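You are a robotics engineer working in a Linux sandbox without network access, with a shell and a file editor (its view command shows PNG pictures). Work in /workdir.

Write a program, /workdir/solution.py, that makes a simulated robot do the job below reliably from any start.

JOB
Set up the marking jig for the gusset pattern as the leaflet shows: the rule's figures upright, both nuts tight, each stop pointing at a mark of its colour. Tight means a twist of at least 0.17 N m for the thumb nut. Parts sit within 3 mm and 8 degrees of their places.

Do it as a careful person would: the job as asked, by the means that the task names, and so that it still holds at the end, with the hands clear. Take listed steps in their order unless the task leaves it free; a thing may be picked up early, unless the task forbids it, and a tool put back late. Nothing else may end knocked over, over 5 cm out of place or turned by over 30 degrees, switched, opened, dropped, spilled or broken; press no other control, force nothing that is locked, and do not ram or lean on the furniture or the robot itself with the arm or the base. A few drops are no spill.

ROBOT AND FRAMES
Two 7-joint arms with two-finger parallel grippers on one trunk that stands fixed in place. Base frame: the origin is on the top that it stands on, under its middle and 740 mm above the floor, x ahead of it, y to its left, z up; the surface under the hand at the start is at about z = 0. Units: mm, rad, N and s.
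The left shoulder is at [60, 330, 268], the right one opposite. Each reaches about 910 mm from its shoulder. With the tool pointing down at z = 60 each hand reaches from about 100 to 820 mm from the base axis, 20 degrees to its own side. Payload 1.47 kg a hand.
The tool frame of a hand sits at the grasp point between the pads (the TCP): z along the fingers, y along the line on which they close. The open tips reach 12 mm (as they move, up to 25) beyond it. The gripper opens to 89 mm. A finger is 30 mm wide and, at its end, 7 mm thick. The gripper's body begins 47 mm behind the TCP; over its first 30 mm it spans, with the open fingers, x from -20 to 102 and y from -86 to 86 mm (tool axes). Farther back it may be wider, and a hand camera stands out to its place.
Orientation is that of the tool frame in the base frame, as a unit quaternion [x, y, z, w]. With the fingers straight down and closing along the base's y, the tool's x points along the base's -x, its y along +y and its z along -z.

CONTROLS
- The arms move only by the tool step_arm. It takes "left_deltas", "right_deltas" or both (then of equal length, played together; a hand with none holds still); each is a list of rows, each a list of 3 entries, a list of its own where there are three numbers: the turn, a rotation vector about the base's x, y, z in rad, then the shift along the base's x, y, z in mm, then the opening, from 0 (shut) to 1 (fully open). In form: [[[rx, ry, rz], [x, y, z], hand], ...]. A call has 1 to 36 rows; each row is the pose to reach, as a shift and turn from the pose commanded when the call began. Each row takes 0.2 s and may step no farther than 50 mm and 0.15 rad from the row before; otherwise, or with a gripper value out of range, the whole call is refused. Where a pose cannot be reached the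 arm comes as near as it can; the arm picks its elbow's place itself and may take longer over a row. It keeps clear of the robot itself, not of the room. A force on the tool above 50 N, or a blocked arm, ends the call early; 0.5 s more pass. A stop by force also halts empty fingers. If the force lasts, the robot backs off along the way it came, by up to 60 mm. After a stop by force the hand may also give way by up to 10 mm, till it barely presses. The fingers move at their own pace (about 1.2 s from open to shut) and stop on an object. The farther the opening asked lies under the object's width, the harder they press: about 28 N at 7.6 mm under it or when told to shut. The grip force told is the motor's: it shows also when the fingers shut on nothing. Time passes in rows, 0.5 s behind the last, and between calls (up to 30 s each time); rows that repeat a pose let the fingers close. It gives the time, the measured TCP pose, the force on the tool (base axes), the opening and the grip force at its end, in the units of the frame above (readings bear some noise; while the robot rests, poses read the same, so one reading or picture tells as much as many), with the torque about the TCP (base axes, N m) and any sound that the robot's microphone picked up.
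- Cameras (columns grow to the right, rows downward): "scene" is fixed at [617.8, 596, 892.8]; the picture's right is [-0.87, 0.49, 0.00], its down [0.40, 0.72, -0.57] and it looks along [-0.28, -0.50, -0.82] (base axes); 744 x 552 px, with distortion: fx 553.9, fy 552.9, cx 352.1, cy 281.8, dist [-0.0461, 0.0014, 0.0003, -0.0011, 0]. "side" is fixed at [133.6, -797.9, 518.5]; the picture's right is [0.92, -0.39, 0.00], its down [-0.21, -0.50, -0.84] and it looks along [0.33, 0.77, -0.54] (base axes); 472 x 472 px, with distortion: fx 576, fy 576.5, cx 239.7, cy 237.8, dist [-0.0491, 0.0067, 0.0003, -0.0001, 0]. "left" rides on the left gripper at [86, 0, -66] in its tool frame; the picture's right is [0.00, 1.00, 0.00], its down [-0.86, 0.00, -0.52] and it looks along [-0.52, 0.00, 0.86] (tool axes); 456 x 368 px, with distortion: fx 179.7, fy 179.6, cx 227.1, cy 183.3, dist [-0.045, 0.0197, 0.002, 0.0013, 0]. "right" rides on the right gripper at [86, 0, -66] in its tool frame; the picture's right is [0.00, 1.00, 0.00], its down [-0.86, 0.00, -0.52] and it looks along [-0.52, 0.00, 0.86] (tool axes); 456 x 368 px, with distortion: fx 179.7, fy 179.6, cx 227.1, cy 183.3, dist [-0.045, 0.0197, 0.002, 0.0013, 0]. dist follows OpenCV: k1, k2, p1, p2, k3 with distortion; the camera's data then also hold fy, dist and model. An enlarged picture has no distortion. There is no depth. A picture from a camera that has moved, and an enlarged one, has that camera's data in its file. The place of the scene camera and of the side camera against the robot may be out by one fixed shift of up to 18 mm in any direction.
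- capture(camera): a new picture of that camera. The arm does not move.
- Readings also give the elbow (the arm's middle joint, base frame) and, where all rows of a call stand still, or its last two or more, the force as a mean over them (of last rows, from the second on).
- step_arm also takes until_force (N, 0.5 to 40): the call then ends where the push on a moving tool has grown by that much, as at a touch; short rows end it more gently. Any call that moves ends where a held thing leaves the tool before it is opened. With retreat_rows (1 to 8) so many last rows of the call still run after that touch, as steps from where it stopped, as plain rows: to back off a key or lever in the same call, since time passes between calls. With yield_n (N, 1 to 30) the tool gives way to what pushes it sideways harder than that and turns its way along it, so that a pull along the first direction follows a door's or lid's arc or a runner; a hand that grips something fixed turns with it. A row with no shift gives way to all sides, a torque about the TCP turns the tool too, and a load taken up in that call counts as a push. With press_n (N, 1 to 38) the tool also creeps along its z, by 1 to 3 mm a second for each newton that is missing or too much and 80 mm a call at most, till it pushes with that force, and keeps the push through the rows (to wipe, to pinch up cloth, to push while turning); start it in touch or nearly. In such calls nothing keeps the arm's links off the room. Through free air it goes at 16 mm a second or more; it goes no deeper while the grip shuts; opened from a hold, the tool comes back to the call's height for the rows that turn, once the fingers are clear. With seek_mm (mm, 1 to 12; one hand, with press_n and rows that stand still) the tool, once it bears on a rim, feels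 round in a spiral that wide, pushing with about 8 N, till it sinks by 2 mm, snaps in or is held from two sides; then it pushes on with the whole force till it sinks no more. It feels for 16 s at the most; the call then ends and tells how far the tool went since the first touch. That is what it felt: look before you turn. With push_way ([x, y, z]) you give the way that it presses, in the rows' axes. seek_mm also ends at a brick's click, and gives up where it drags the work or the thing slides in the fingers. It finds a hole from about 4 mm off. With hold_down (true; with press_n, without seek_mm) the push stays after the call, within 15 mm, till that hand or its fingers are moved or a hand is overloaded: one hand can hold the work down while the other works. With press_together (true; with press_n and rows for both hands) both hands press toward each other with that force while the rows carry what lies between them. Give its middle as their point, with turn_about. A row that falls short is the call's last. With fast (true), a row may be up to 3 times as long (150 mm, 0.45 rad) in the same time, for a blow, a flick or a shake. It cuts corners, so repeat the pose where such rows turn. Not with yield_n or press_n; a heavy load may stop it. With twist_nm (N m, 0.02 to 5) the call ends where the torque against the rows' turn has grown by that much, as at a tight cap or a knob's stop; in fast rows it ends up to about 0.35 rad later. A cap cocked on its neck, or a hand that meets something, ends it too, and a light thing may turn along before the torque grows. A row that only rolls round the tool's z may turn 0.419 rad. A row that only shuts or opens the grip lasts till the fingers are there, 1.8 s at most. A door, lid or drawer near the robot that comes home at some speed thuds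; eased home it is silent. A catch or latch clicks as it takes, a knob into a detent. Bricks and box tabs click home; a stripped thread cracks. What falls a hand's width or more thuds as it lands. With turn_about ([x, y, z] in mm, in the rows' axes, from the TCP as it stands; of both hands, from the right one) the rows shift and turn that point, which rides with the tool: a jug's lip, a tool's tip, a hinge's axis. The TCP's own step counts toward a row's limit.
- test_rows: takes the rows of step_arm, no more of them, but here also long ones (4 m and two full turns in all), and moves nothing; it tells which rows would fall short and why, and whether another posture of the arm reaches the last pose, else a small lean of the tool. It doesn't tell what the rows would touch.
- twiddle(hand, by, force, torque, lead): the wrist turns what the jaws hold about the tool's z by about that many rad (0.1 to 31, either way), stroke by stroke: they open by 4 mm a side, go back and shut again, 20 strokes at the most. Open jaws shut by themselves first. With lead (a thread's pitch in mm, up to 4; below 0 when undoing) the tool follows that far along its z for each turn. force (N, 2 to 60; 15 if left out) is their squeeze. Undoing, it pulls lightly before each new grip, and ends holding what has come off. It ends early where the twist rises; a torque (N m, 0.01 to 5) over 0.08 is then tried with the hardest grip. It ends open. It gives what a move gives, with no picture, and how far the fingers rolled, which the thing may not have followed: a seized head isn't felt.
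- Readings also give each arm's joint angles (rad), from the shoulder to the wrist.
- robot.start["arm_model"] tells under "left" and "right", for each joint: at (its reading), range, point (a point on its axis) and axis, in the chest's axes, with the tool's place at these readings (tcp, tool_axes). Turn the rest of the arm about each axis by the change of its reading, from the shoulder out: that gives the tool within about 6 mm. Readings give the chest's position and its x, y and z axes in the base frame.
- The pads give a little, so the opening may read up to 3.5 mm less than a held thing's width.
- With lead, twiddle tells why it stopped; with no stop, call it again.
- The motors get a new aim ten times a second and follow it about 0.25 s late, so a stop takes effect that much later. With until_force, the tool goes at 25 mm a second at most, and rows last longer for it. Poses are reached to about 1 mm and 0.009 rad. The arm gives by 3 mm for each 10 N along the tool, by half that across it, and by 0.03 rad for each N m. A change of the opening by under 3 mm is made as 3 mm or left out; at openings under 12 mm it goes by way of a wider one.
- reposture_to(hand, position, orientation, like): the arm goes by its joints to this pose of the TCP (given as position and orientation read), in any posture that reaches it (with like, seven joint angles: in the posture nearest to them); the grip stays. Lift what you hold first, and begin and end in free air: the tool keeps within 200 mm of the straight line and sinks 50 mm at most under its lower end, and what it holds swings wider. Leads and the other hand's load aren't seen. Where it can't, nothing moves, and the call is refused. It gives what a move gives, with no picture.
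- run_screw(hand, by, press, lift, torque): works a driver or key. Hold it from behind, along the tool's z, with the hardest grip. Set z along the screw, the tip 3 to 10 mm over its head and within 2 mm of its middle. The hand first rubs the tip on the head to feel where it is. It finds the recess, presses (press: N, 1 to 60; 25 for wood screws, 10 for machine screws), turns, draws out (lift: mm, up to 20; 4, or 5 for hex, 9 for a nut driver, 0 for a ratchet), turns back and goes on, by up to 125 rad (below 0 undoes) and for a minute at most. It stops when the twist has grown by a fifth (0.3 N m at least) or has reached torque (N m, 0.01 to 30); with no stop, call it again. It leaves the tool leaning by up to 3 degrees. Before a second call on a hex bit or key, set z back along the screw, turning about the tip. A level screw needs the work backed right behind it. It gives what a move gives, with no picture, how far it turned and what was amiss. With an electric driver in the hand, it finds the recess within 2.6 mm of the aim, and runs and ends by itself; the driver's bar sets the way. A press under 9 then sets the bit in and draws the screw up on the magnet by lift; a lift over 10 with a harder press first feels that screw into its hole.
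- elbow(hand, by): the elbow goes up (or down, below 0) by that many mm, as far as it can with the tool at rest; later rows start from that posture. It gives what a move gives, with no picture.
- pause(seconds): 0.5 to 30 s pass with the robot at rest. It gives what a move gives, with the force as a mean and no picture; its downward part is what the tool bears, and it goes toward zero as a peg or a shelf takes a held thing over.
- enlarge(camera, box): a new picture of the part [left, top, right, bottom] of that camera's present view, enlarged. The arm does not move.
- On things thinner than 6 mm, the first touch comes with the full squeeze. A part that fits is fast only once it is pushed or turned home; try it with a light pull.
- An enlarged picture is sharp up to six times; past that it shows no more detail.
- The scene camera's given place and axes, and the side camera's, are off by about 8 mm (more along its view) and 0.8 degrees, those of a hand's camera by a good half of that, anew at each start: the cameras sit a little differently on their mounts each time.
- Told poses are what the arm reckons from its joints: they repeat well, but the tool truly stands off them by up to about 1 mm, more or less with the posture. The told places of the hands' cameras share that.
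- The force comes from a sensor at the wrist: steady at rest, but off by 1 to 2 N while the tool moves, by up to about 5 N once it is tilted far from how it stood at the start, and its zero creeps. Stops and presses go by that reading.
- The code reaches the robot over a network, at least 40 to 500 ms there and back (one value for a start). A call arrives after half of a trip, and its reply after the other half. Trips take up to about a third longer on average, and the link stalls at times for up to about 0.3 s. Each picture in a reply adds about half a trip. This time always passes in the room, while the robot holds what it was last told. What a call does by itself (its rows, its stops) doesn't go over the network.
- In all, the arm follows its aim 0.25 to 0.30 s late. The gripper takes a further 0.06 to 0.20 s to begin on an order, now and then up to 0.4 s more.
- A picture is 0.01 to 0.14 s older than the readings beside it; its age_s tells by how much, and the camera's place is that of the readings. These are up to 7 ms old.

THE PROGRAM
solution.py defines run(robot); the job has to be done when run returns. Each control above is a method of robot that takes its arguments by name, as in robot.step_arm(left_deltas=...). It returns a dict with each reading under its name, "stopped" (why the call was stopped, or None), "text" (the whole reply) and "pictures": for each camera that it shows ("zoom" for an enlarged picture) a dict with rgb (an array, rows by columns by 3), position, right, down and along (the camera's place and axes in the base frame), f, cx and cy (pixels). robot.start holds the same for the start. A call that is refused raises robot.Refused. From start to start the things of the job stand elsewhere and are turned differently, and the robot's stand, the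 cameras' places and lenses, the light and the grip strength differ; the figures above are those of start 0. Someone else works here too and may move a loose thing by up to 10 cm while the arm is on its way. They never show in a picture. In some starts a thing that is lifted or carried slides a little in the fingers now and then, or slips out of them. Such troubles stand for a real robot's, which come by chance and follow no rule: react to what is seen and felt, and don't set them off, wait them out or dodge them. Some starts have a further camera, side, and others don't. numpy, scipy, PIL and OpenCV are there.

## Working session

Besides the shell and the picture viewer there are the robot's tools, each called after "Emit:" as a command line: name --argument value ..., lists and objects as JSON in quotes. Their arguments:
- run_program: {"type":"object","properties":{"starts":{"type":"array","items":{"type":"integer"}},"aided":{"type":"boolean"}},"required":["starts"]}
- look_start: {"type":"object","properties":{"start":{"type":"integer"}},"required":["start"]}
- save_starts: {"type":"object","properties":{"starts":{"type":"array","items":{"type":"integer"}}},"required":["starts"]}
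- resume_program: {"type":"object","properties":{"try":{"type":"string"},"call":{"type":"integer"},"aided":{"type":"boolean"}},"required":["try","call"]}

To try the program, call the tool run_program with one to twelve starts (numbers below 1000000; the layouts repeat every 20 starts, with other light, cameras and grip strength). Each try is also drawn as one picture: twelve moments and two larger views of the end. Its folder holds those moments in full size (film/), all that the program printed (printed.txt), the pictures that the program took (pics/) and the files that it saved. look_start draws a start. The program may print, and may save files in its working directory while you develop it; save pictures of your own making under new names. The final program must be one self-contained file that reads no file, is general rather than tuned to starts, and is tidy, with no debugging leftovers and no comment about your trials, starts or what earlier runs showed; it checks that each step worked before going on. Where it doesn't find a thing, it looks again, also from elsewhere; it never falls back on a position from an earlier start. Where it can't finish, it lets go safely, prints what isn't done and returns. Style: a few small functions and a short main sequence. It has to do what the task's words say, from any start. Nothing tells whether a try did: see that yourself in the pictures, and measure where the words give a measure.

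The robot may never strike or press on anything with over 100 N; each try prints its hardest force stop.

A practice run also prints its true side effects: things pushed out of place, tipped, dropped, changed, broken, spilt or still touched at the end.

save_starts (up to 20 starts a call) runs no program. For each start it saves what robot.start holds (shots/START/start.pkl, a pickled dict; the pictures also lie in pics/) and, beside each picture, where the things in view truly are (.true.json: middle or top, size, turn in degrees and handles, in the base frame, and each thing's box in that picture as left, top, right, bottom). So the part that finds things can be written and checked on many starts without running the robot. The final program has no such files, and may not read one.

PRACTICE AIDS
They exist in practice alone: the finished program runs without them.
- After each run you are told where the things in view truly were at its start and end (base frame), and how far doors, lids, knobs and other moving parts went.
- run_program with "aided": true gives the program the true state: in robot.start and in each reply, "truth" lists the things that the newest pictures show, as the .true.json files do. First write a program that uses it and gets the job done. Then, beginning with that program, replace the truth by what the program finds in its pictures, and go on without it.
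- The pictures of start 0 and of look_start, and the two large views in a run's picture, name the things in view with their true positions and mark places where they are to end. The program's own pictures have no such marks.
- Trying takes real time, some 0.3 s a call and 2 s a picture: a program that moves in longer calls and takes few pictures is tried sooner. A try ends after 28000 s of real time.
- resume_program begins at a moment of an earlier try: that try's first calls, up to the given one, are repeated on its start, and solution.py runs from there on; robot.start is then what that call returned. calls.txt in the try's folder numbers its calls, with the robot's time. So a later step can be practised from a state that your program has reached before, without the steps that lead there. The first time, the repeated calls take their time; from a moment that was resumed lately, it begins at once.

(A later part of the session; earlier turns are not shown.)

```bash
cd /workdir; cat src/e_arm.py src/f_bench.py
```

```text
# ---------------------------------------------------------------- one arm

OPEN = 88.8
DOWN = pose(turn=(0, np.pi, 0))


class Trouble(Exception):
    """A step did not go as planned."""


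class JigMoved(Trouble):
    """The jig has to be found anew."""


def pointing_down(x, y, z, yaw=0.0):
    return flat(x, y, z, yaw) @ DOWN


def twist_between(A, B):
    """The part of the turn from A to B that is a roll about the tool's z."""
    x, y, z, w = Rotation.from_matrix(A[:3, :3].T @ B[:3, :3]).as_quat(canonical=True)
    return 2 * np.arctan2(z, w)


def other_way_round(twist):
    return twist - np.copysign(2 * np.pi, twist)


def between(A, B, twist, part):
    """The pose part of the way from A to B, with this much roll in all."""
    swing = turn_between(A @ flat(0, 0, 0, twist), B)
    T = pose(turn=swing * part) @ A @ flat(0, 0, 0, twist * part)
    T[:3, 3] = A[:3, 3] + part * (B[:3, 3] - A[:3, 3])
    return T


def rows_between(A, B, stride, twist=None):
    """Poses that lead straight from A to B, at most a stride apart."""
    twist = twist_between(A, B) if twist is None else twist
    swing = norm(turn_between(A @ flat(0, 0, 0, twist), B))
    n = int(np.ceil(max(gap(A, B)[0] / stride, (abs(twist) + swing) / 0.145, 1)))
    return [between(A, B, twist, k / n) for k in range(1, n + 1)]


class Chain:
    """Kinematics of one arm."""

    def __init__(self, start, side):
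        model = start["arm_model"][side]
        chest = pose(start["chest position"])
        self.at, self.range = np.array(model["at"]), np.array(model["range"])
        self.points, self.axes = apply(chest, model["point"]), unit(np.array(model["axis"]))
        self.tool = chest @ frame(model["tcp"], *unit(np.array(model["tool_axes"][1:])))
        self.shoulder, self.sense = self.points[0], np.sign(self.axes[0, 2])

    def forward(self, q):
        """The tool's pose, and a point and the direction of each joint's axis."""
        T, points, axes = np.eye(4), [], []
        for point, axis, angle in zip(self.points, self.axes, q - self.at):
            points.append(T[:3, :3] @ point + T[:3, 3])
            axes.append(T[:3, :3] @ axis)
            joint = pose(turn=axis * angle)
            joint[:3, 3] = point - joint[:3, :3] @ point
            T = T @ joint
        return T @ self.tool, np.array(points), np.array(axes)

    def solve(self, goal):
        """Joints that reach the goal with the elbow up, or None if it is out of reach."""
        wrist = apply(goal, (0, 0, -250)) - self.shoulder
        if not 180 < norm(wrist) < 720:
            return None
        q = np.array([self.sense * np.arctan2(wrist[1], wrist[0]), 0.1, 0, 1.8, 0, 1.2, 0])
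        q[6] = self.sense * twist_between(self.forward(q)[0], goal)
        for _ in range(30):
            T, points, axes = self.forward(q)
            miss = np.r_[(goal[:3, 3] - T[:3, 3]) / 300, turn_between(T, goal)]
            J = np.vstack([np.cross(axes, T[:3, 3] - points).T / 300, axes.T])
            rise = np.r_[np.cross(axes[:3], points[3] - points[:3])[:, 2] / 400, 0, 0, 0, 0] - 0.1 * q * np.eye(7)[2]
            swing = rise - inv(J.T @ J + 1e-6 * np.eye(7)) @ J.T @ J @ rise
            step = J.T @ inv(J @ J.T + 1e-3 * np.eye(6)) @ miss + swing
            q = q + step * min(1, 0.5 / (abs(step).max() + 1e-9))
            q[:6] = np.clip(q[:6], self.range[:6, 0] + 0.1, self.range[:6, 1] - 0.1)
            if abs(step).max() < 3e-3:
                break
        q[6] = (q[6] + np.pi) % (2 * np.pi) - np.pi
        return q if norm(miss) < 0.01 else None

    def twist_to(self, q, goal):
        """The roll that leads from these joints to the goal without passing the wrist's stop."""
        start, end = self.forward(q)[0], self.solve(goal)
        short = twist_between(start, goal)
        halfway = start if end is None else self.forward((q + end) / 2)[0]
        return min(short, other_way_round(short), key=lambda twist: gap(between(start, goal, twist, 0.5), halfway)[1])


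class Arm:
    """Moves one hand to poses in the base frame and takes its pictures."""

    def __init__(self, robot, side):
        self.robot, self.side, self.reply = robot, side, robot.start
        self.chain = Chain(robot.start, side)
        self.outward = np.sign(self.chain.shoulder[1])
        self.home = np.array([340, 230 * self.outward, 260])
        self.lens, self.mount, self.grey = robot.start["pictures"][side], MOUNT, None
        self.pose, self.asked, self.parked = self.measured(), OPEN, False
        self.camera_offset = (told_camera(self.lens) @ inv(MOUNT))[:3, 3] - self.pose[:3, 3]
        self.part, self.hold = None, None

    def ask(self, control, **arguments):
        try:
            return getattr(self.robot, control)(**arguments)
        except self.robot.Refused as refusal:
            raise Trouble(f"the robot refused: {refusal}") from refusal

    def reading(self, name):
        return np.array(self.reply[f"{self.side}_{name}"])

    @property
    def opening(self):
        return float(self.reading("width"))

    def measured(self):
        return pose(self.reading("position"), Rotation.from_quat(self.reading("orientation")).as_rotvec())

    def distance_to(self, points):
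        return norm(points[..., :2] - self.chain.shoulder[:2], axis=-1)

    def wrist(self, tool):
        """The frame of the wrist's housing, which stands out toward the shoulder."""
        inward = (self.chain.shoulder - tool[:3, 3]) * (1, 1, 0)
        return frame(tool[:3, 3], unit(np.cross(tool[:3, 2], inward)), tool[:3, 2])

    def reposture(self, goal, joints):
        """Go to the goal by the joints, in the posture that comes nearest to these."""
        position, orientation = goal[:3, 3].tolist(), Rotation.from_matrix(goal[:3, :3]).as_quat().tolist()
        with contextlib.suppress(Trouble):
            self.ask("reposture_to", hand=self.side, position=position, orientation=orientation, like=list(joints))
        self.settle()

    def go_home(self):
        """Rise above all that is on the bench and unwind the arm there."""
        home = pointing_down(*self.home[:2], 330, np.pi)
        self.feel(lifted(self.pose, max(0, home[2, 3] - self.pose[2, 3])), 10, 10)
        if self.pose[2, 3] > 200:
            self.reposture(home, self.chain.solve(home).tolist())

    def raise_elbow(self):
        with contextlib.suppress(Trouble):
            self.ask("elbow", hand=self.side, by=300)
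        self.parked = False
        self.settle()

    def settle(self):
        self.reply = self.ask("pause", seconds=0.5)
        self.pose = self.measured()

    def deltas(self, poses):
        """The rows for these poses; their turns run on past half a circle."""
        rows, turn = [], np.zeros(3)
        for T in poses:
            short = turn_between(self.pose, T)
            turn = short + 2 * np.pi * unit(short) * round((turn - short) @ unit(short) / (2 * np.pi))
            rows.append([turn.tolist(), (T[:3, 3] - self.pose[:3, 3]).tolist(), self.asked / OPEN])
        return {f"{self.side}_deltas": rows}

    def can_play(self, poses):
        every = -(-len(poses) // 36)
        return f"{self.side} hand would fall short" not in self.ask("test_rows", **self.deltas(poses[::-every][::-1]))

    def play(self, poses, **options):
        """Go through the poses, one a row. False if the call was stopped or fell short."""
        self.parked = False
        for start in range(0, len(poses), 36):
            batch = poses[start:start + 36]
            self.reply = self.ask("step_arm", **self.deltas(batch), **options)
            self.pose = batch[-1]
            distance, angle = gap(self.pose, self.measured())
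            if self.reply["stopped"] or distance > 4 or angle > 2:
                self.settle()
                return False
        return True

    def feel(self, goal, stride=5.0, force=5.0):
        """Go straight to the goal, but stop at a touch. Returns how far short of it the tool ends."""
        self.play(rows_between(self.pose, goal, stride), until_force=force)
        return gap(self.pose, goal)[0]

    def seek(self):
        """Feel around for the hole on whose rim the held part stands, and push the part into it."""
        self.play([self.pose], press_n=8, seek_mm=4, push_way=[0, 0, -1])
        self.settle()

    def grip(self, opening):
        self.asked = float(np.clip(opening, 0, OPEN))
        self.play([self.pose])

    def grips(self, width):
        return width - 3.8 < self.opening < width + 2 and self.reading("gripper_force") > 5

    def stroke(self, start, by, torque):
        """Roll back to the start, grip and screw on. True if the twist rose to the torque."""
        self.play(rows_between(self.pose, start, 5))
        self.reply = self.ask("twiddle", hand=self.side, by=float(by), lead=1.0, torque=torque)
        stopped, self.asked = self.reply["stopped"], self.opening
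        self.settle()
        return "twist" in (stopped or "")

    def picture(self, box):
        picture = self.ask("enlarge", camera=self.side, box=[float(b) for b in box])["pictures"]["zoom"]
        self.pose = shifted(told_camera(picture) @ inv(MOUNT), -self.camera_offset)
        return View(picture, self.pose, self.mount, self.opening, self.grey)

    def zoom(self, point, radius):
        """An enlarged picture of what lies within the radius of a point."""
        local = apply(inv(self.pose @ self.mount), point)
        size = np.array(self.lens["rgb"].shape[1::-1])
        half = size * np.clip(self.lens["f"] * radius * norm(local) / local[2] ** 2 / size[1], 1 / 12, 0.47)
        middle = np.clip((self.lens["cx"], self.lens["cy"]) + self.lens["f"] * local[:2] / local[2], half, size - half)
        return self.picture([*(middle - half), *(middle + half)])

    def tiles(self):
        """Four enlarged pictures that cover the camera's view."""
        size = np.array(self.lens["rgb"].shape[1::-1])
        corners = itertools.product((0.01, 0.47), (0.01, 0.25))
        return [self.picture([*(size * corner), *(size * np.add(corner, 0.52))]) for corner in corners]


# ---------------------------------------------------------------- the bench, and moving about it

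class Bench:
    """The two arms and what is known of the things before them."""

    def __init__(self, robot):
        self.arms = [Arm(robot, "left"), Arm(robot, "right")]
        self.wall = Thing(WALL, flat(600, 0))
        self.room = [Thing(TABLE, np.eye(4)), Thing(TRUNK, np.eye(4)), self.wall]
        self.jig = self.leaflet = self.top = None
        self.trays, self.parts = [], []
        self.hints, self.setbacks = {}, []

    def things(self, but=None):
        return [t for t in (*self.room, self.jig, self.leaflet, *self.trays, *self.parts) if t not in (None, but)]

    def near(self, point, reach, but=None):
        """The things that may hide some of what lies within the reach of a point."""
        return [t for t in self.things(but)[len(self.room):] if norm(t.centre - point) < t.shape.radius + reach + 60]

    def beside(self, part):
        return self.near(part.centre, part.shape.radius, part)

    def room_at(self, points, but=None):
        """How far each point is from the nearest thing on the bench."""
        return np.min([thing.distance(points) for thing in self.things(but)[1:]], 0)

    def loose(self, kind):
        return [part for part in self.parts if part.kind is kind and part.place is None]

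    def missing(self):
        return [kind for kind in KINDS for _ in range(kind.count - sum(part.kind is kind for part in self.parts))]

    def forget(self, part):
        self.parts = [other for other in self.parts if other is not part]
        self.hints[part.kind] = part.pose

    def set_leaflet(self, T):
        self.leaflet, self.wall.pose = Thing(LEAFLET, T), flat(T[0, 3], 0)

    def move_jig(self, T):
        self.jig.pose = T
        for part in self.parts:
            if part.place is not None:
                part.pose = T @ part.place

    def nearest_arm(self, point):
        return min(self.arms, key=lambda arm: arm.distance_to(point))

    def handiest_arm(self, point):
        return min(self.arms, key=lambda arm: abs(arm.distance_to(point) - 430))


def routes(bench, arm, A, B, twist, part=None, hold=None):
    """Ways from A up, across and down to B that keep the hand and its part clear, the lowest first."""
    space = Space(bench.things(part))
    hand = hand_shape(round(max(arm.asked, 0 if part else arm.opening) / 4) * 4 + 2)

    def room(T):
        least = space.clearance(hand, T, space.clearance(WRIST, arm.wrist(T), 14))
        return space.clearance(part.shape, T @ hold, least) if part else least

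    def needed(T):
        return min(13, *(had - 1 + norm((T - end)[:2, 3]) / 10 + gap(T, end)[1] / 8 for end, had in ends))

    def stretch(T):
        return arm.distance_to(apply(T, (0, 0, -250)))
    ends, tightest = [(T, room(T)) for T in (A, B)], min(222, stretch(A) - 10, stretch(B) - 10)
    outward = unit(((A + B)[:3, 3] / 2 - arm.chain.shoulder) * (1, 1, 0) + 60 * X)
    detours = [None, (arm.chain.shoulder + 360 * outward)[:2], arm.home[:2], (330, 60 * arm.outward)]
    for height, detour in itertools.product((0, 110, 150, 200, 260, 330), detours):
        up, over = (lifted(T, max(0, height - T[2, 3])) for T in (A, B))
        middle = between(up, over, twist, 0.5)
        if detour is not None:
            middle = frame((*detour, middle[2, 3]), unit(np.cross(-Z, middle[:3, 0])), -Z)
        across = rows_between(up, middle, 48, twist / 2) + rows_between(middle, over, 48, twist / 2)
        rows = rows_between(A, up, 30) + [up] + across + [over] + rows_between(over, B, 25)
        if min(map(stretch, rows)) > tightest and all(room(T) > needed(T) for T in rows):
            yield rows


def way_to(bench, arm, goal, then=()):
    """Rows that bring the hand to the goal so that it can go on through the further poses; None if there are none."""
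    twist = arm.chain.twist_to(arm.reading("joint angles"), goal)
    for roll, count in ((twist, 4), (other_way_round(twist), 2 * (abs(twist) > 1))):
        for rows in itertools.islice(routes(bench, arm, arm.pose, goal, roll, arm.part, arm.hold), count):
            if arm.can_play([*rows, *then]):
                return rows
    return None


def go(bench, arm, goal):
    rows = way_to(bench, arm, goal)
    if not rows:
        arm.raise_elbow()
        rows = way_to(bench, arm, goal)
    if not rows or not arm.play(rows):
        raise Trouble(f"the {arm.side} hand {'was stopped on its' if rows else 'has no free'} way")


def go_to_any(bench, arm, goals):
    """Bring the open hand to the first goal that it can get to, if need be by way of its home posture."""
    arm.asked = OPEN
    for _ in range(2):
        for goal in goals:
            with contextlib.suppress(Trouble):
                return go(bench, arm, goal)
        arm.go_home()
    raise Trouble(f"the {arm.side} hand has no free way")


def park(bench, arm):
    """Take the hand to its side of the bench and lean the upper arm away from the middle."""
    if not arm.parked:
        go_to_any(bench, arm, [pointing_down(290, 600 * arm.outward, 280, np.radians(230) * arm.outward)])
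        arm.reposture(arm.pose, [0.3, -0.85, -0.85, 2.25, -0.65, 1.5, 0.6])
        arm.parked = True


def make_way(bench, arm):
    for other in bench.arms:
        if other is not arm:
            park(bench, other)
    if arm.parked:
        arm.raise_elbow()


def travel(bench, arm, goal):
    make_way(bench, arm)
    go(bench, arm, goal)


def look_from(bench, arm, point, distance, turn):
    """Bring the camera to about this distance from the point: beyond it, or so many degrees around it."""
    away = point - arm.chain.shoulder
    T = pointing_down(0, 0, 0, np.arctan2(away[1], away[0]) + np.pi + np.radians(turn))
    T[:3, 3] = point - T[:3, :3] @ (MOUNT[:3, 3] + distance * unit(np.array([-0.45, 0, 1])))
    T[2, 3] = max(T[2, 3], 160)
    space, hand = Space(bench.things()), hand_shape(OPEN)
    goals = [shifted(T, pull * (arm.home - T[:3, 3])) for pull in (0, 0.15, 0.3, 0.5, 0.75, 1)]
    goals = [T for T in goals if strain(arm, T, space) < 1.5 and space.clearance(hand, T, 25) > 24]
    make_way(bench, arm)
    go_to_any(bench, arm, [*goals, pointing_down(*arm.home, np.pi)])


def strain(arm, tool, space):
    """How awkward a pose is for the arm: 0 if easy, infinite if out of reach."""
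    q = arm.chain.solve(tool)
    if q is None or space.clearance(WRIST, arm.wrist(tool), 8) < 8:
        return np.inf
    over = np.maximum(0, (1 - q[3], q[3] - 2.7, abs(q[4]) - 1, 0.35 - q[5], abs(q[6]) - 1.6, abs(q[6]) - 2.5))
    blind = TRUNK.hides(apply(tool, MOUNT[:3, 3]), apply(tool, rectangle(0, 0, 25, 20, 20))).any()
    return over @ (2.5, 3, 0.4, 2, 0.4, 4) + 3 * blind


# ---------------------------------------------------------------- taking stock

TRAY_COLOURS = ("wood", "cream", "gold", "brown", "red")
OVERLOOKS = ((330, 330, 0), (420, 250, 180), (380, 400, 90), (380, 150, -90))


def overview(bench, attempt):
    """For each arm, pictures of its side of the bench from high up; each attempt looks from elsewhere."""
    views = {}
    for arm in sorted(bench.arms, key=lambda arm: arm.parked):
        make_way(bench, arm)
        overlooks = np.roll(OVERLOOKS, -attempt, 0) * (1, arm.outward, arm.outward)
        go_to_any(bench, arm, [pointing_down(x, y, 380, np.radians(yaw)) for x, y, yaw in overlooks])
        views[arm] = arm.tiles()
        if arm.grey is None:
            arm.grey = grey_of(views[arm])
        for view in views[arm]:
            view.grey = arm.grey
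    return views


def set_camera(bench, arm, far_views, attempt):
    """Find how the camera sits on the hand, and with it the jig's exact pose. True if the pictures then agree."""
    close_views = []
    for x, distance, turn in ((-110, 230, -135), (110, 300, -45), (-110, 300, 45), (110, 230, 135)):
        point = apply(bench.jig.pose, (x, 0, 20))
        look_from(bench, arm, point, distance + 30 * attempt, turn)
        close_views.append(arm.zoom(point, 125))
    views, found = close_views + far_views, []
    for turn in (0, np.pi):
        T, mount = calibrate(bench.jig.pose @ flat(0, 0, 0, turn), views)
        found.append((min(edge_match(JIG, T, [view]) for view in close_views), T, mount))
    merit, bench.jig.pose, arm.mount = max(found, key=first)
    for view in views:
        view.mount = arm.mount
    return merit > 0.55


def follow_jig(bench, views):
    """Correct the jig's pose from views that should show it about where it was."""
    T = fit(JIG, bench.jig.pose, views, (5, 5, 0.7, 0.1, 0.1, 1.5), bench.parts, (8, 4))
    if edge_match(JIG, T, views, bench.parts) < 0.48:
        raise JigMoved("the jig is not where it was")
    bench.move_jig(T)


def find_board(shape, share, views, *known):
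    """The pose of the jig or a tray: where the plan shows its colours, or a known pose if that fits better."""
    rough = find_rectangle(share, *shape.corners.max(0)[:2] - 4)
    poses = [fit(shape, T, views, (6, 6, 0.3, 0.1, 0.1, 2), slides=(10, 6))
             for T in (*known, rough, rough @ flat(0, 0, 0, np.pi))]
    return max(poses, key=lambda T: edge_match(shape, T, views))


def survey(bench, attempt):
    """Find the jig, the leaflet and the trays, and set both cameras; returns views of the whole bench."""
    tiles = overview(bench, attempt)
    views = sum(tiles.values(), [])
    plan = plan_of(views)
    bench.top = find_table(plan) & (TRUNK.distance(PLAN) > 8)
    bench.set_leaflet(find_leaflet(views))
    bench.jig = Thing(JIG, find_rectangle((plan == "pale") * bench.top, 190, 72))
    if not all(set_camera(bench, arm, tiles[arm], attempt) for arm in reversed(tiles)):
        raise Trouble("the jig was not found")
    bench.set_leaflet(find_leaflet(views))
    wooden = np.isin(plan_of(views), TRAY_COLOURS) * bench.top
    leftward = PLAN[..., 1] > bench.jig.pose[1, 3]
    bench.trays = [Thing(shape, find_board(shape, wooden * side, tiles[arm]))
                   for shape, side, arm in zip((LEFT_TRAY, RIGHT_TRAY), (leftward, ~leftward), bench.arms)]
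    return views


def resurvey(bench, attempt):
    """Find the jig and the trays near where they were; returns views of the whole bench."""
    views = sum(overview(bench, attempt).values(), [])
    plan = plan_of(views, [bench.leaflet])
    for board, colours in zip((bench.jig, *bench.trays), (("pale", "cream"), TRAY_COLOURS, TRAY_COLOURS)):
        nearby = norm(PLAN - board.centre, axis=2) < board.shape.radius + 100
        board.pose = find_board(board.shape, np.isin(plan, colours) * nearby * bench.top, views, board.pose)
    bench.move_jig(bench.jig.pose)
    return views


def take_stock(bench, attempt):
    """See anew where everything is; the rule, the pattern and the pencil are first looked for on their racks."""
    views = resurvey(bench, attempt) if bench.trays else survey(bench, attempt)
    bench.parts = [part for part in bench.parts if part.place is not None]
    racks = {RULE: (0, -19, 21), PATTERN: (0, 59, 21), PENCIL: (-110, -79, 7)}
    bench.hints = {kind: bench.trays[0].pose @ pose(racks[kind]) for kind in bench.missing() if kind in racks}
    search(bench, views)


def likely_places(bench, views, spare):
    """Where the plan shows the colours of missing parts that no known thing explains: kinds, point and rough pose."""
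    wanted = [kind for kind in bench.missing() if kind not in bench.hints]
    plan = plan_of(views, [bench.leaflet, *bench.parts] + [Thing(kind.shape, T) for kind, T in bench.hints.items()])
    places = []
    for colour in dict.fromkeys(kind.colours[0] for kind in wanted):
        kinds = [kind for kind in wanted if kind.colours[0] == colour]
        if kinds[0] in (RULE, PATTERN):
            T = find_strip(kinds[0], views, bench.things(), bench.top)
            places.append((kinds, T[:3, 3], T))
        else:
            radius = min(kind.shape.radius for kind in kinds)
            points = find_blobs((plan == colour) & bench.top, radius, len(kinds) + spare)
            places += [(list(dict.fromkeys(kinds)), point, None) for point in points]
    return places


def identify(bench, kinds, point, hint, views):
    """Add the missing part that these views show near the point, if they show one."""
    best, found = SURE, None
    for kind in kinds:
        if kind in bench.missing() and best < 0.85:
            merit, T = locate(kind, point, views, bench.near(point, kind.shape.radius), hint)
            part = Thing(kind.shape, T, kind)
            if merit > best and not any(map(part.sinks_into, bench.parts)):
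                best, found = merit, part
    if found:
        bench.parts.append(found)


def inspect(bench, places, attempt):
    """Look at the places from three sides, group by group, and add the parts that lie there."""
    while places:
        arm = min((bench.nearest_arm(point) for _, point, _ in places), key=lambda arm: arm.parked)
        points = np.array([point for _, point, _ in places])
        own = np.array([bench.nearest_arm(point) is arm for point in points])
        chosen = own & (norm(points - np.median(points[own], 0), axis=1) < 260)
        chosen[own.argmax()] |= not chosen.any()
        group, places = list(itertools.compress(places, chosen)), list(itertools.compress(places, ~chosen))
        middle = (points[chosen].min(0) + points[chosen].max(0)) / 2
        radii = [1.2 * max(kind.shape.radius for kind in kinds) + 18 for kinds, _, _ in group]
        shots = []
        for turn in np.array((-120, 0, 120)) + (0, 20, -20)[attempt % 3]:
            look_from(bench, arm, middle, 250 if len(group) == 1 and radii[0] < 100 else 320, turn)
            shots.append([arm.zoom(point, radius) for point, radius in zip([middle, *points[chosen]], [220, *radii])])
        wide_views, *close_views = map(list, zip(*shots))
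        for board in (bench.jig, *bench.trays):
            if norm(board.centre - middle) < 120:
                board.pose = fit(board.shape, board.pose, wide_views, (2, 2, 0.3, 0.1, 0.1, 0.7), bench.parts, (4,))
        bench.move_jig(bench.jig.pose)
        for place, views in zip(group, close_views):
            identify(bench, *place, views)


def search(bench, views=None):
    """Look for the parts that aren't accounted for: where they are expected, and then all over the bench."""
    for attempt in range(5):
        places = [([kind], apply(T, kind.shape.centre), T) for kind, T in bench.hints.items()]
        if views:
            places += likely_places(bench, views, attempt)
        bench.hints = {}
        inspect(bench, places, attempt)
        if not bench.missing():
            return
        views = sum(overview(bench, attempt).values(), []) if attempt < 4 else None
```

```bash
cd /workdir; cat src/g_plan.py
```

```text
# ---------------------------------------------------------------- choosing how to move a part

RISE, HOVER, PUSH = 45, 25, 28


@dataclass(eq=False)
class Grasp:
    """The tool's pose in a part's frame, the part's width there, and the opening to come and go with."""
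    pose: np.ndarray
    width: float
    opening: float
    cost: float

    @property
    def hand(self):
        return hand_shape(self.opening, self.width + 5)


def with_play(T, width, cost):
    """A grasp with much and with little play between the open fingers and the part."""
    return [Grasp(T, width, width + play, cost + extra) for play, extra in ((11, 0), (6, 0.6))]


def ways_to_pinch(strip):
    """A strip is held by its edges: deep where there is room under it, else between the corners of leaning pads."""
    width, ways = np.ptp(strip.shape.corners[:, 1]), []
    pinches = ((0, 0, strip.bite, 0), (0.7, 15, 1, 10), (-0.7, -15, 1, 10))
    for yaw, (lean, side, depth, cost) in itertools.product((0, np.pi), pinches):
        T = pointing_down(0, 0, -depth, yaw) @ pose(turn=(0, lean, 0)) @ pose((side, 0, -fingertip(width)))
        ways.append(with_play(T, width, cost))
    return ways


def grasps_on(waist, angle, sign):
    """The grasps that come at a waist from one side and cover enough of it with their pads, the firmest first."""
    middle, half, axis, cost = waist
    closing, u, v = np.roll(np.eye(3), -axis, 0)
    face = middle + np.array(list(itertools.product(np.linspace(-0.9, 0.9, 10), repeat=2))) @ (u, v) * half
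    width, z = 2 * half[axis], np.cos(angle) * u + np.sin(angle) * v
    tip, extent, grasps = fingertip(width), abs(z) @ half, []
    depths = np.arange(max(extent + 2, 6), 5.3 - extent, -max(1.5, extent / 7))
    for depth, side in itertools.product(depths, (0, -6, 6, -12, 12)):
        T = frame(middle + z * (depth - tip), sign * closing, z) @ pose((side, 0, 0))
        local = apply(inv(T), face)
        cover = np.mean((abs(local[:, 0]) < 15) & (abs(local[:, 2] - tip + 21) < 19))
        if cover > 0.2:
            grasps += with_play(T, width, cost + 2.5 * (1 - cover) ** 2 + 0.02 * abs(side) + 0.01 * (extent - depth))
    return sorted(grasps, key=lambda grasp: grasp.cost)


@functools.cache
def ways_to_hold(kind):
    """For each direction from which the fingers can take the kind, its grasps."""
    ways = ways_to_pinch(kind) if kind.bite else []
    for waist in kind.waists:
        signs = (1, -1) if kind.likeness == 1 or waist[2] == 2 else (1,)
        ways += [grasps_on(waist, angle, sign) for angle in np.radians(range(0, 360, 10)) for sign in signs]
    return [way for way in ways if way]


def lookout(tool):
    """Where the hand waits and looks before it goes to this pose."""
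    return lifted(backed(tool, 55), 60)


class Stance:
    """A way of holding a part at one pose, and what that costs in strain and in lack of room."""

    def __init__(self, part, way, T, space, slack, cost, place=None):
        self.part, self.way, self.pose, self.space, self.place = part, way, T, space, place
        self.slack, self.cost, self.tool, self.strains, self.squeezes = slack, cost, T @ way[0].pose, {}, {}

    def strain(self, arm):
        if arm not in self.strains:
            cost = strain(arm, self.tool, self.space) + 0.1 * arm.parked
            self.strains[arm] = max(cost, strain(arm, lookout(self.tool), self.space)) if cost < np.inf else cost
        return self.strains[arm]

    def likeness(self, other):
        """1 for stances in which the tool stands the same, down to 0 for those that differ much."""
        same_place = norm(self.tool[:3, 3] - other.tool[:3, 3]) < 60
        return same_place * max(0, (self.tool[:3, :3] * other.tool[:3, :3]).sum() - 2)

    def passage(self, grasp):
        """Poses that the tool passes in coming and going."""
        tool = lifted(self.pose, self.slack) @ grasp.pose
        return [tool, backed(tool, 12), backed(tool, 35), lifted(tool, 20), lookout(tool)]

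    def tightness(self, grasp):
        if grasp not in self.squeezes:
            least = 3.5
            for T in self.passage(grasp):
                least = self.space.clearance(grasp.hand, T, least, 0.7) if least > 0.7 else least
            self.squeezes[grasp] = 0.3 * (3.5 - least) ** 2 if least > 0.7 else np.inf
        return self.squeezes[grasp]


@dataclass
class End:
    """A pose to bring a part to, how far above it the part may be let go, a cost, and the place if it is on the jig."""
    pose: np.ndarray
    slack: float
    cost: float = 0.0
    place: np.ndarray = None


@dataclass
class Leg:
    """One move of a part by one hand."""
    arm: Arm
    grasp: Grasp
    take: Stance
    give: Stance


def uprightness(up):
    """0 for a part that stands upright, 1 for one that lies, 2 for one that is upside down."""
    return round(np.arccos(np.clip(up[2], -1, 1)) / (np.pi / 2))


def resting_poses(bench, part, next_arm):
    """Ends for putting the part aside on clear bench, where the next arm can take it up."""
    well_inside = bench.top & np.roll(bench.top, 40, 1) & np.roll(bench.top, -40, 1)
    spots = PLAN[::10, ::10][well_inside[::10, ::10]] * (1, 1, 0.3)
    room = bench.room_at(spots)
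    costs = np.where(room > part.shape.radius + 12, (np.maximum(0, 130 - room) / 70) ** 2, np.inf)
    costs += norm(spots - part.centre, axis=1) / 600
    costs += np.maximum(0, 260 - spots[:, 0]) / 50
    for arm in (bench.handiest_arm(part.centre), next_arm):
        costs += np.maximum(0, abs(arm.distance_to(spots) - 400) - 70) / 80
    found, before = [], uprightness(part.pose[2])
    while len(found) < 48 * len(part.kind.rests) and costs.min() < np.inf:
        spot, cost = spots[costs.argmin()], costs.min() + 3.5 + 3 * part.moves
        costs[norm(spots - spot, axis=1) < 110] = np.inf
        toward_arm = unit((next_arm.chain.shoulder - spot) * (1, 1, 0))
        for (up, drop), yaw in itertools.product(part.kind.rests, np.radians(range(0, 360, 30))):
            R = flat(0, 0, 0, yaw) @ standing_on(up)
            T = shifted(R, (*(spot - apply(R, part.shape.centre))[:2], -apply(R, part.shape.corners)[:, 2].min()))
            inward = max(0, apply(R, Z if uprightness(up) < 2 else -Y) @ toward_arm)
            no_gain = (3 + 3 * before + 5 * part.moves) * (uprightness(up) >= before)
            found.append(End(T, drop, cost + 3 * uprightness(up) + no_gain + inward))
    return found


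def pairings(bench, part, ends):
    """Stances for taking the part and for giving it up at one of the ends, paired, with the cost of their leaning."""
    kind, crowded, free = part.kind, Space(bench.things()), Space(bench.things(part))
    ups, steepest = np.reshape([end.pose[2, :3] for end in ends], (-1, 3)), max(kind.lean, 62)
    for way in ways_to_hold(kind):
        tool, takes, gives = way[0].pose, [], []
        for T in (part.pose @ turn for turn in kind.turns):
            if lean_of(T @ tool) < steepest:
                takes.append(Stance(part, way, T, crowded, kind.slack[0], 1.2 * (lean_of(T @ tool) / 45) ** 2))
        for end in itertools.compress(ends, (ups @ tool[:3, 2] < -np.cos(np.radians(steepest))) & bool(takes)):
            lean, camera_down = lean_of(end.pose @ tool), max(0, -(end.pose @ tool)[2, 0])
            if end.place is None:
                gives.append(Stance(part, way, end.pose, free, end.slack, end.cost + (lean / 45) ** 2))
            elif lean <= kind.lean:
                cost = 2 * (lean / 45) ** 2 + 1.5 * camera_down
                gives.append(Stance(part, way, end.pose, free, end.slack, cost, end.place))
        yield from ((take.cost + give.cost, take, give) for take in takes for give in gives)


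def ranked(bench, jobs):
    """The pairings for some jobs, each a part with its possible ends, the cheapest first."""
    return sorted((pair for part, ends in jobs for pair in pairings(bench, part, ends)), key=first)


def cheapest(pairs, arms, refused):
    """The leg that costs least; it costs more to stand much as the arm has already failed to."""
    best, least = None, np.inf
    for (base, take, give), arm in itertools.product(pairs, arms):
        if base >= least:
            break
        for stance in (take, give):
            if base < least:
                base += stance.strain(arm) + 3 * sum(stance.likeness(other) for who, other in refused if who is arm)
        for grasp in take.way:
            cost = base + grasp.cost
            if cost >= least:
                break
            for stance in (take, give):
                cost += stance.tightness(grasp) if cost < least else 0
            if cost < least:
                best, least = Leg(arm, grasp, take, give), cost
    return best


def out_of_reach(bench, leg):
    """The stance that the arm can't get to along a free way, if there is one."""
    arm, part = leg.arm, leg.take.part
    take, give = leg.take.pose @ leg.grasp.pose, leg.give.pose @ leg.grasp.pose
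    make_way(bench, arm)
    arm.asked, taking, joints = leg.grasp.opening, [backed(take, 35), take], arm.chain.solve(take)
    if joints is None or not way_to(bench, arm, lookout(take), taking):
        return leg.take
    start, end = lifted(take, RISE), lifted(give, part.kind.entry + HOVER)
    carries = routes(bench, arm, start, end, arm.chain.twist_to(joints, end), part, inv(leg.grasp.pose))
    for rows in itertools.islice(carries, 3):
        if way_to(bench, arm, lookout(take), taking + rows + [give, lookout(give)]):
            return None
    return leg.give


def choose_leg(bench, jobs):
    """The best leg for one of the jobs that its arm can reach; None if there is none."""
    pairs, refused = ranked(bench, jobs), list(bench.setbacks)
    for _ in range(20):
        leg = cheapest(pairs, bench.arms, refused)
        stance = leg and out_of_reach(bench, leg)
        if not stance:
            return leg
        stance.strains[leg.arm] = np.inf
        refused.append((leg.arm, stance))
    return None


def in_the_way(bench, kind, jobs):
    """The loose parts of other kinds that block the leg which would be best without them."""
    others = [part for part in bench.parts if part.place is None and part.kind not in (kind, RULE, PATTERN, PENCIL)]
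    cleared = copy.copy(bench)
    cleared.parts = [part for part in bench.parts if part not in others]
    leg = cheapest(ranked(cleared, jobs), bench.arms, bench.setbacks)
    passage = leg.take.passage(leg.grasp) + leg.give.passage(leg.grasp) if leg else []
    return [part for part in others if any(Space([part]).clearance(leg.grasp.hand, T, 3) < 3 for T in passage)]


def plan_move(bench, kind, place):
    """A leg that fits a part of this kind, or turns it, passes it on or clears its way; None if there is none."""
    goal = bench.jig.pose @ place
    next_arm = bench.handiest_arm(goal[:3, 3])
    seats = [End(goal @ turn, kind.slack[1], place=place @ turn) for turn in kind.turns]
    jobs = [(part, seats + resting_poses(bench, part, next_arm)) for part in bench.loose(kind)]
    return choose_leg(bench, jobs) or choose_leg(
        bench, [(part, resting_poses(bench, part, next_arm)) for part in in_the_way(bench, kind, jobs)])


def pushes(bench, part):
    """Ways for shut fingers to push a part a little: how crowded it ends up, the tool's start, and the shift."""
    own, free, hand = Space([part]), Space(bench.things(part)), hand_shape(0)
    heights = apply(part.pose, part.shape.corners)[:, 2]
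    around = np.vstack([circle(*part.centre[:2], heights.min() + 11, part.shape.radius + r) for r in (0, 12, 30)])
    for heading in np.radians(range(0, 360, 15)):
        shift = apply(flat(0, 0, 0, heading), PUSH * X)
        if any(free.clearance(part.shape, shifted(part.pose, s * shift + 3 * Z), 0) < -2 for s in (0.5, 1)):
            continue
        crowding = np.mean(bench.room_at(around + shift, part) < 8)
        for roll, lean, depth in itertools.product(np.arange(4) * np.pi / 2, (0 * X, X, -X, Y, -Y), (0.7, 0.35)):
            tip = pointing_down(*part.centre[:2], heights.max() - depth * np.ptp(heights), heading + roll)
            start = backed(tip @ pose(turn=0.4 * lean), fingertip(0))
            while own.clearance(hand, start, 3) < 3:
                start = shifted(start, -0.06 * shift)
            passage = [shifted(start, s * shift) for s in (0, 0.5, 1)] + [backed(start, 35), lookout(start)]
            if all(free.clearance(hand, T, 2, 2) >= 2 for T in passage):
                yield crowding + 0.02 * (norm(lean) - depth), start, shift


def plan_push(bench, kind):
    """An arm, a part of this kind, and where and how far the arm can push it into more room."""
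    space, options = Space(bench.things()), []
    for part in bench.loose(kind) if kind.rests else []:
        for (crowding, start, shift), arm in itertools.product(pushes(bench, part), bench.arms):
            options.append((20 * crowding + strain(arm, start, space), arm, part, start, shift))
    for cost, arm, part, start, shift in sorted(options, key=first)[:20]:
        if cost < np.inf:
            make_way(bench, arm)
            arm.asked = 0
            if way_to(bench, arm, lookout(start), [start, shifted(start, shift)]):
                return arm, part, start, shift
    raise Trouble(f"no grasp reaches the {kind.name}")
```

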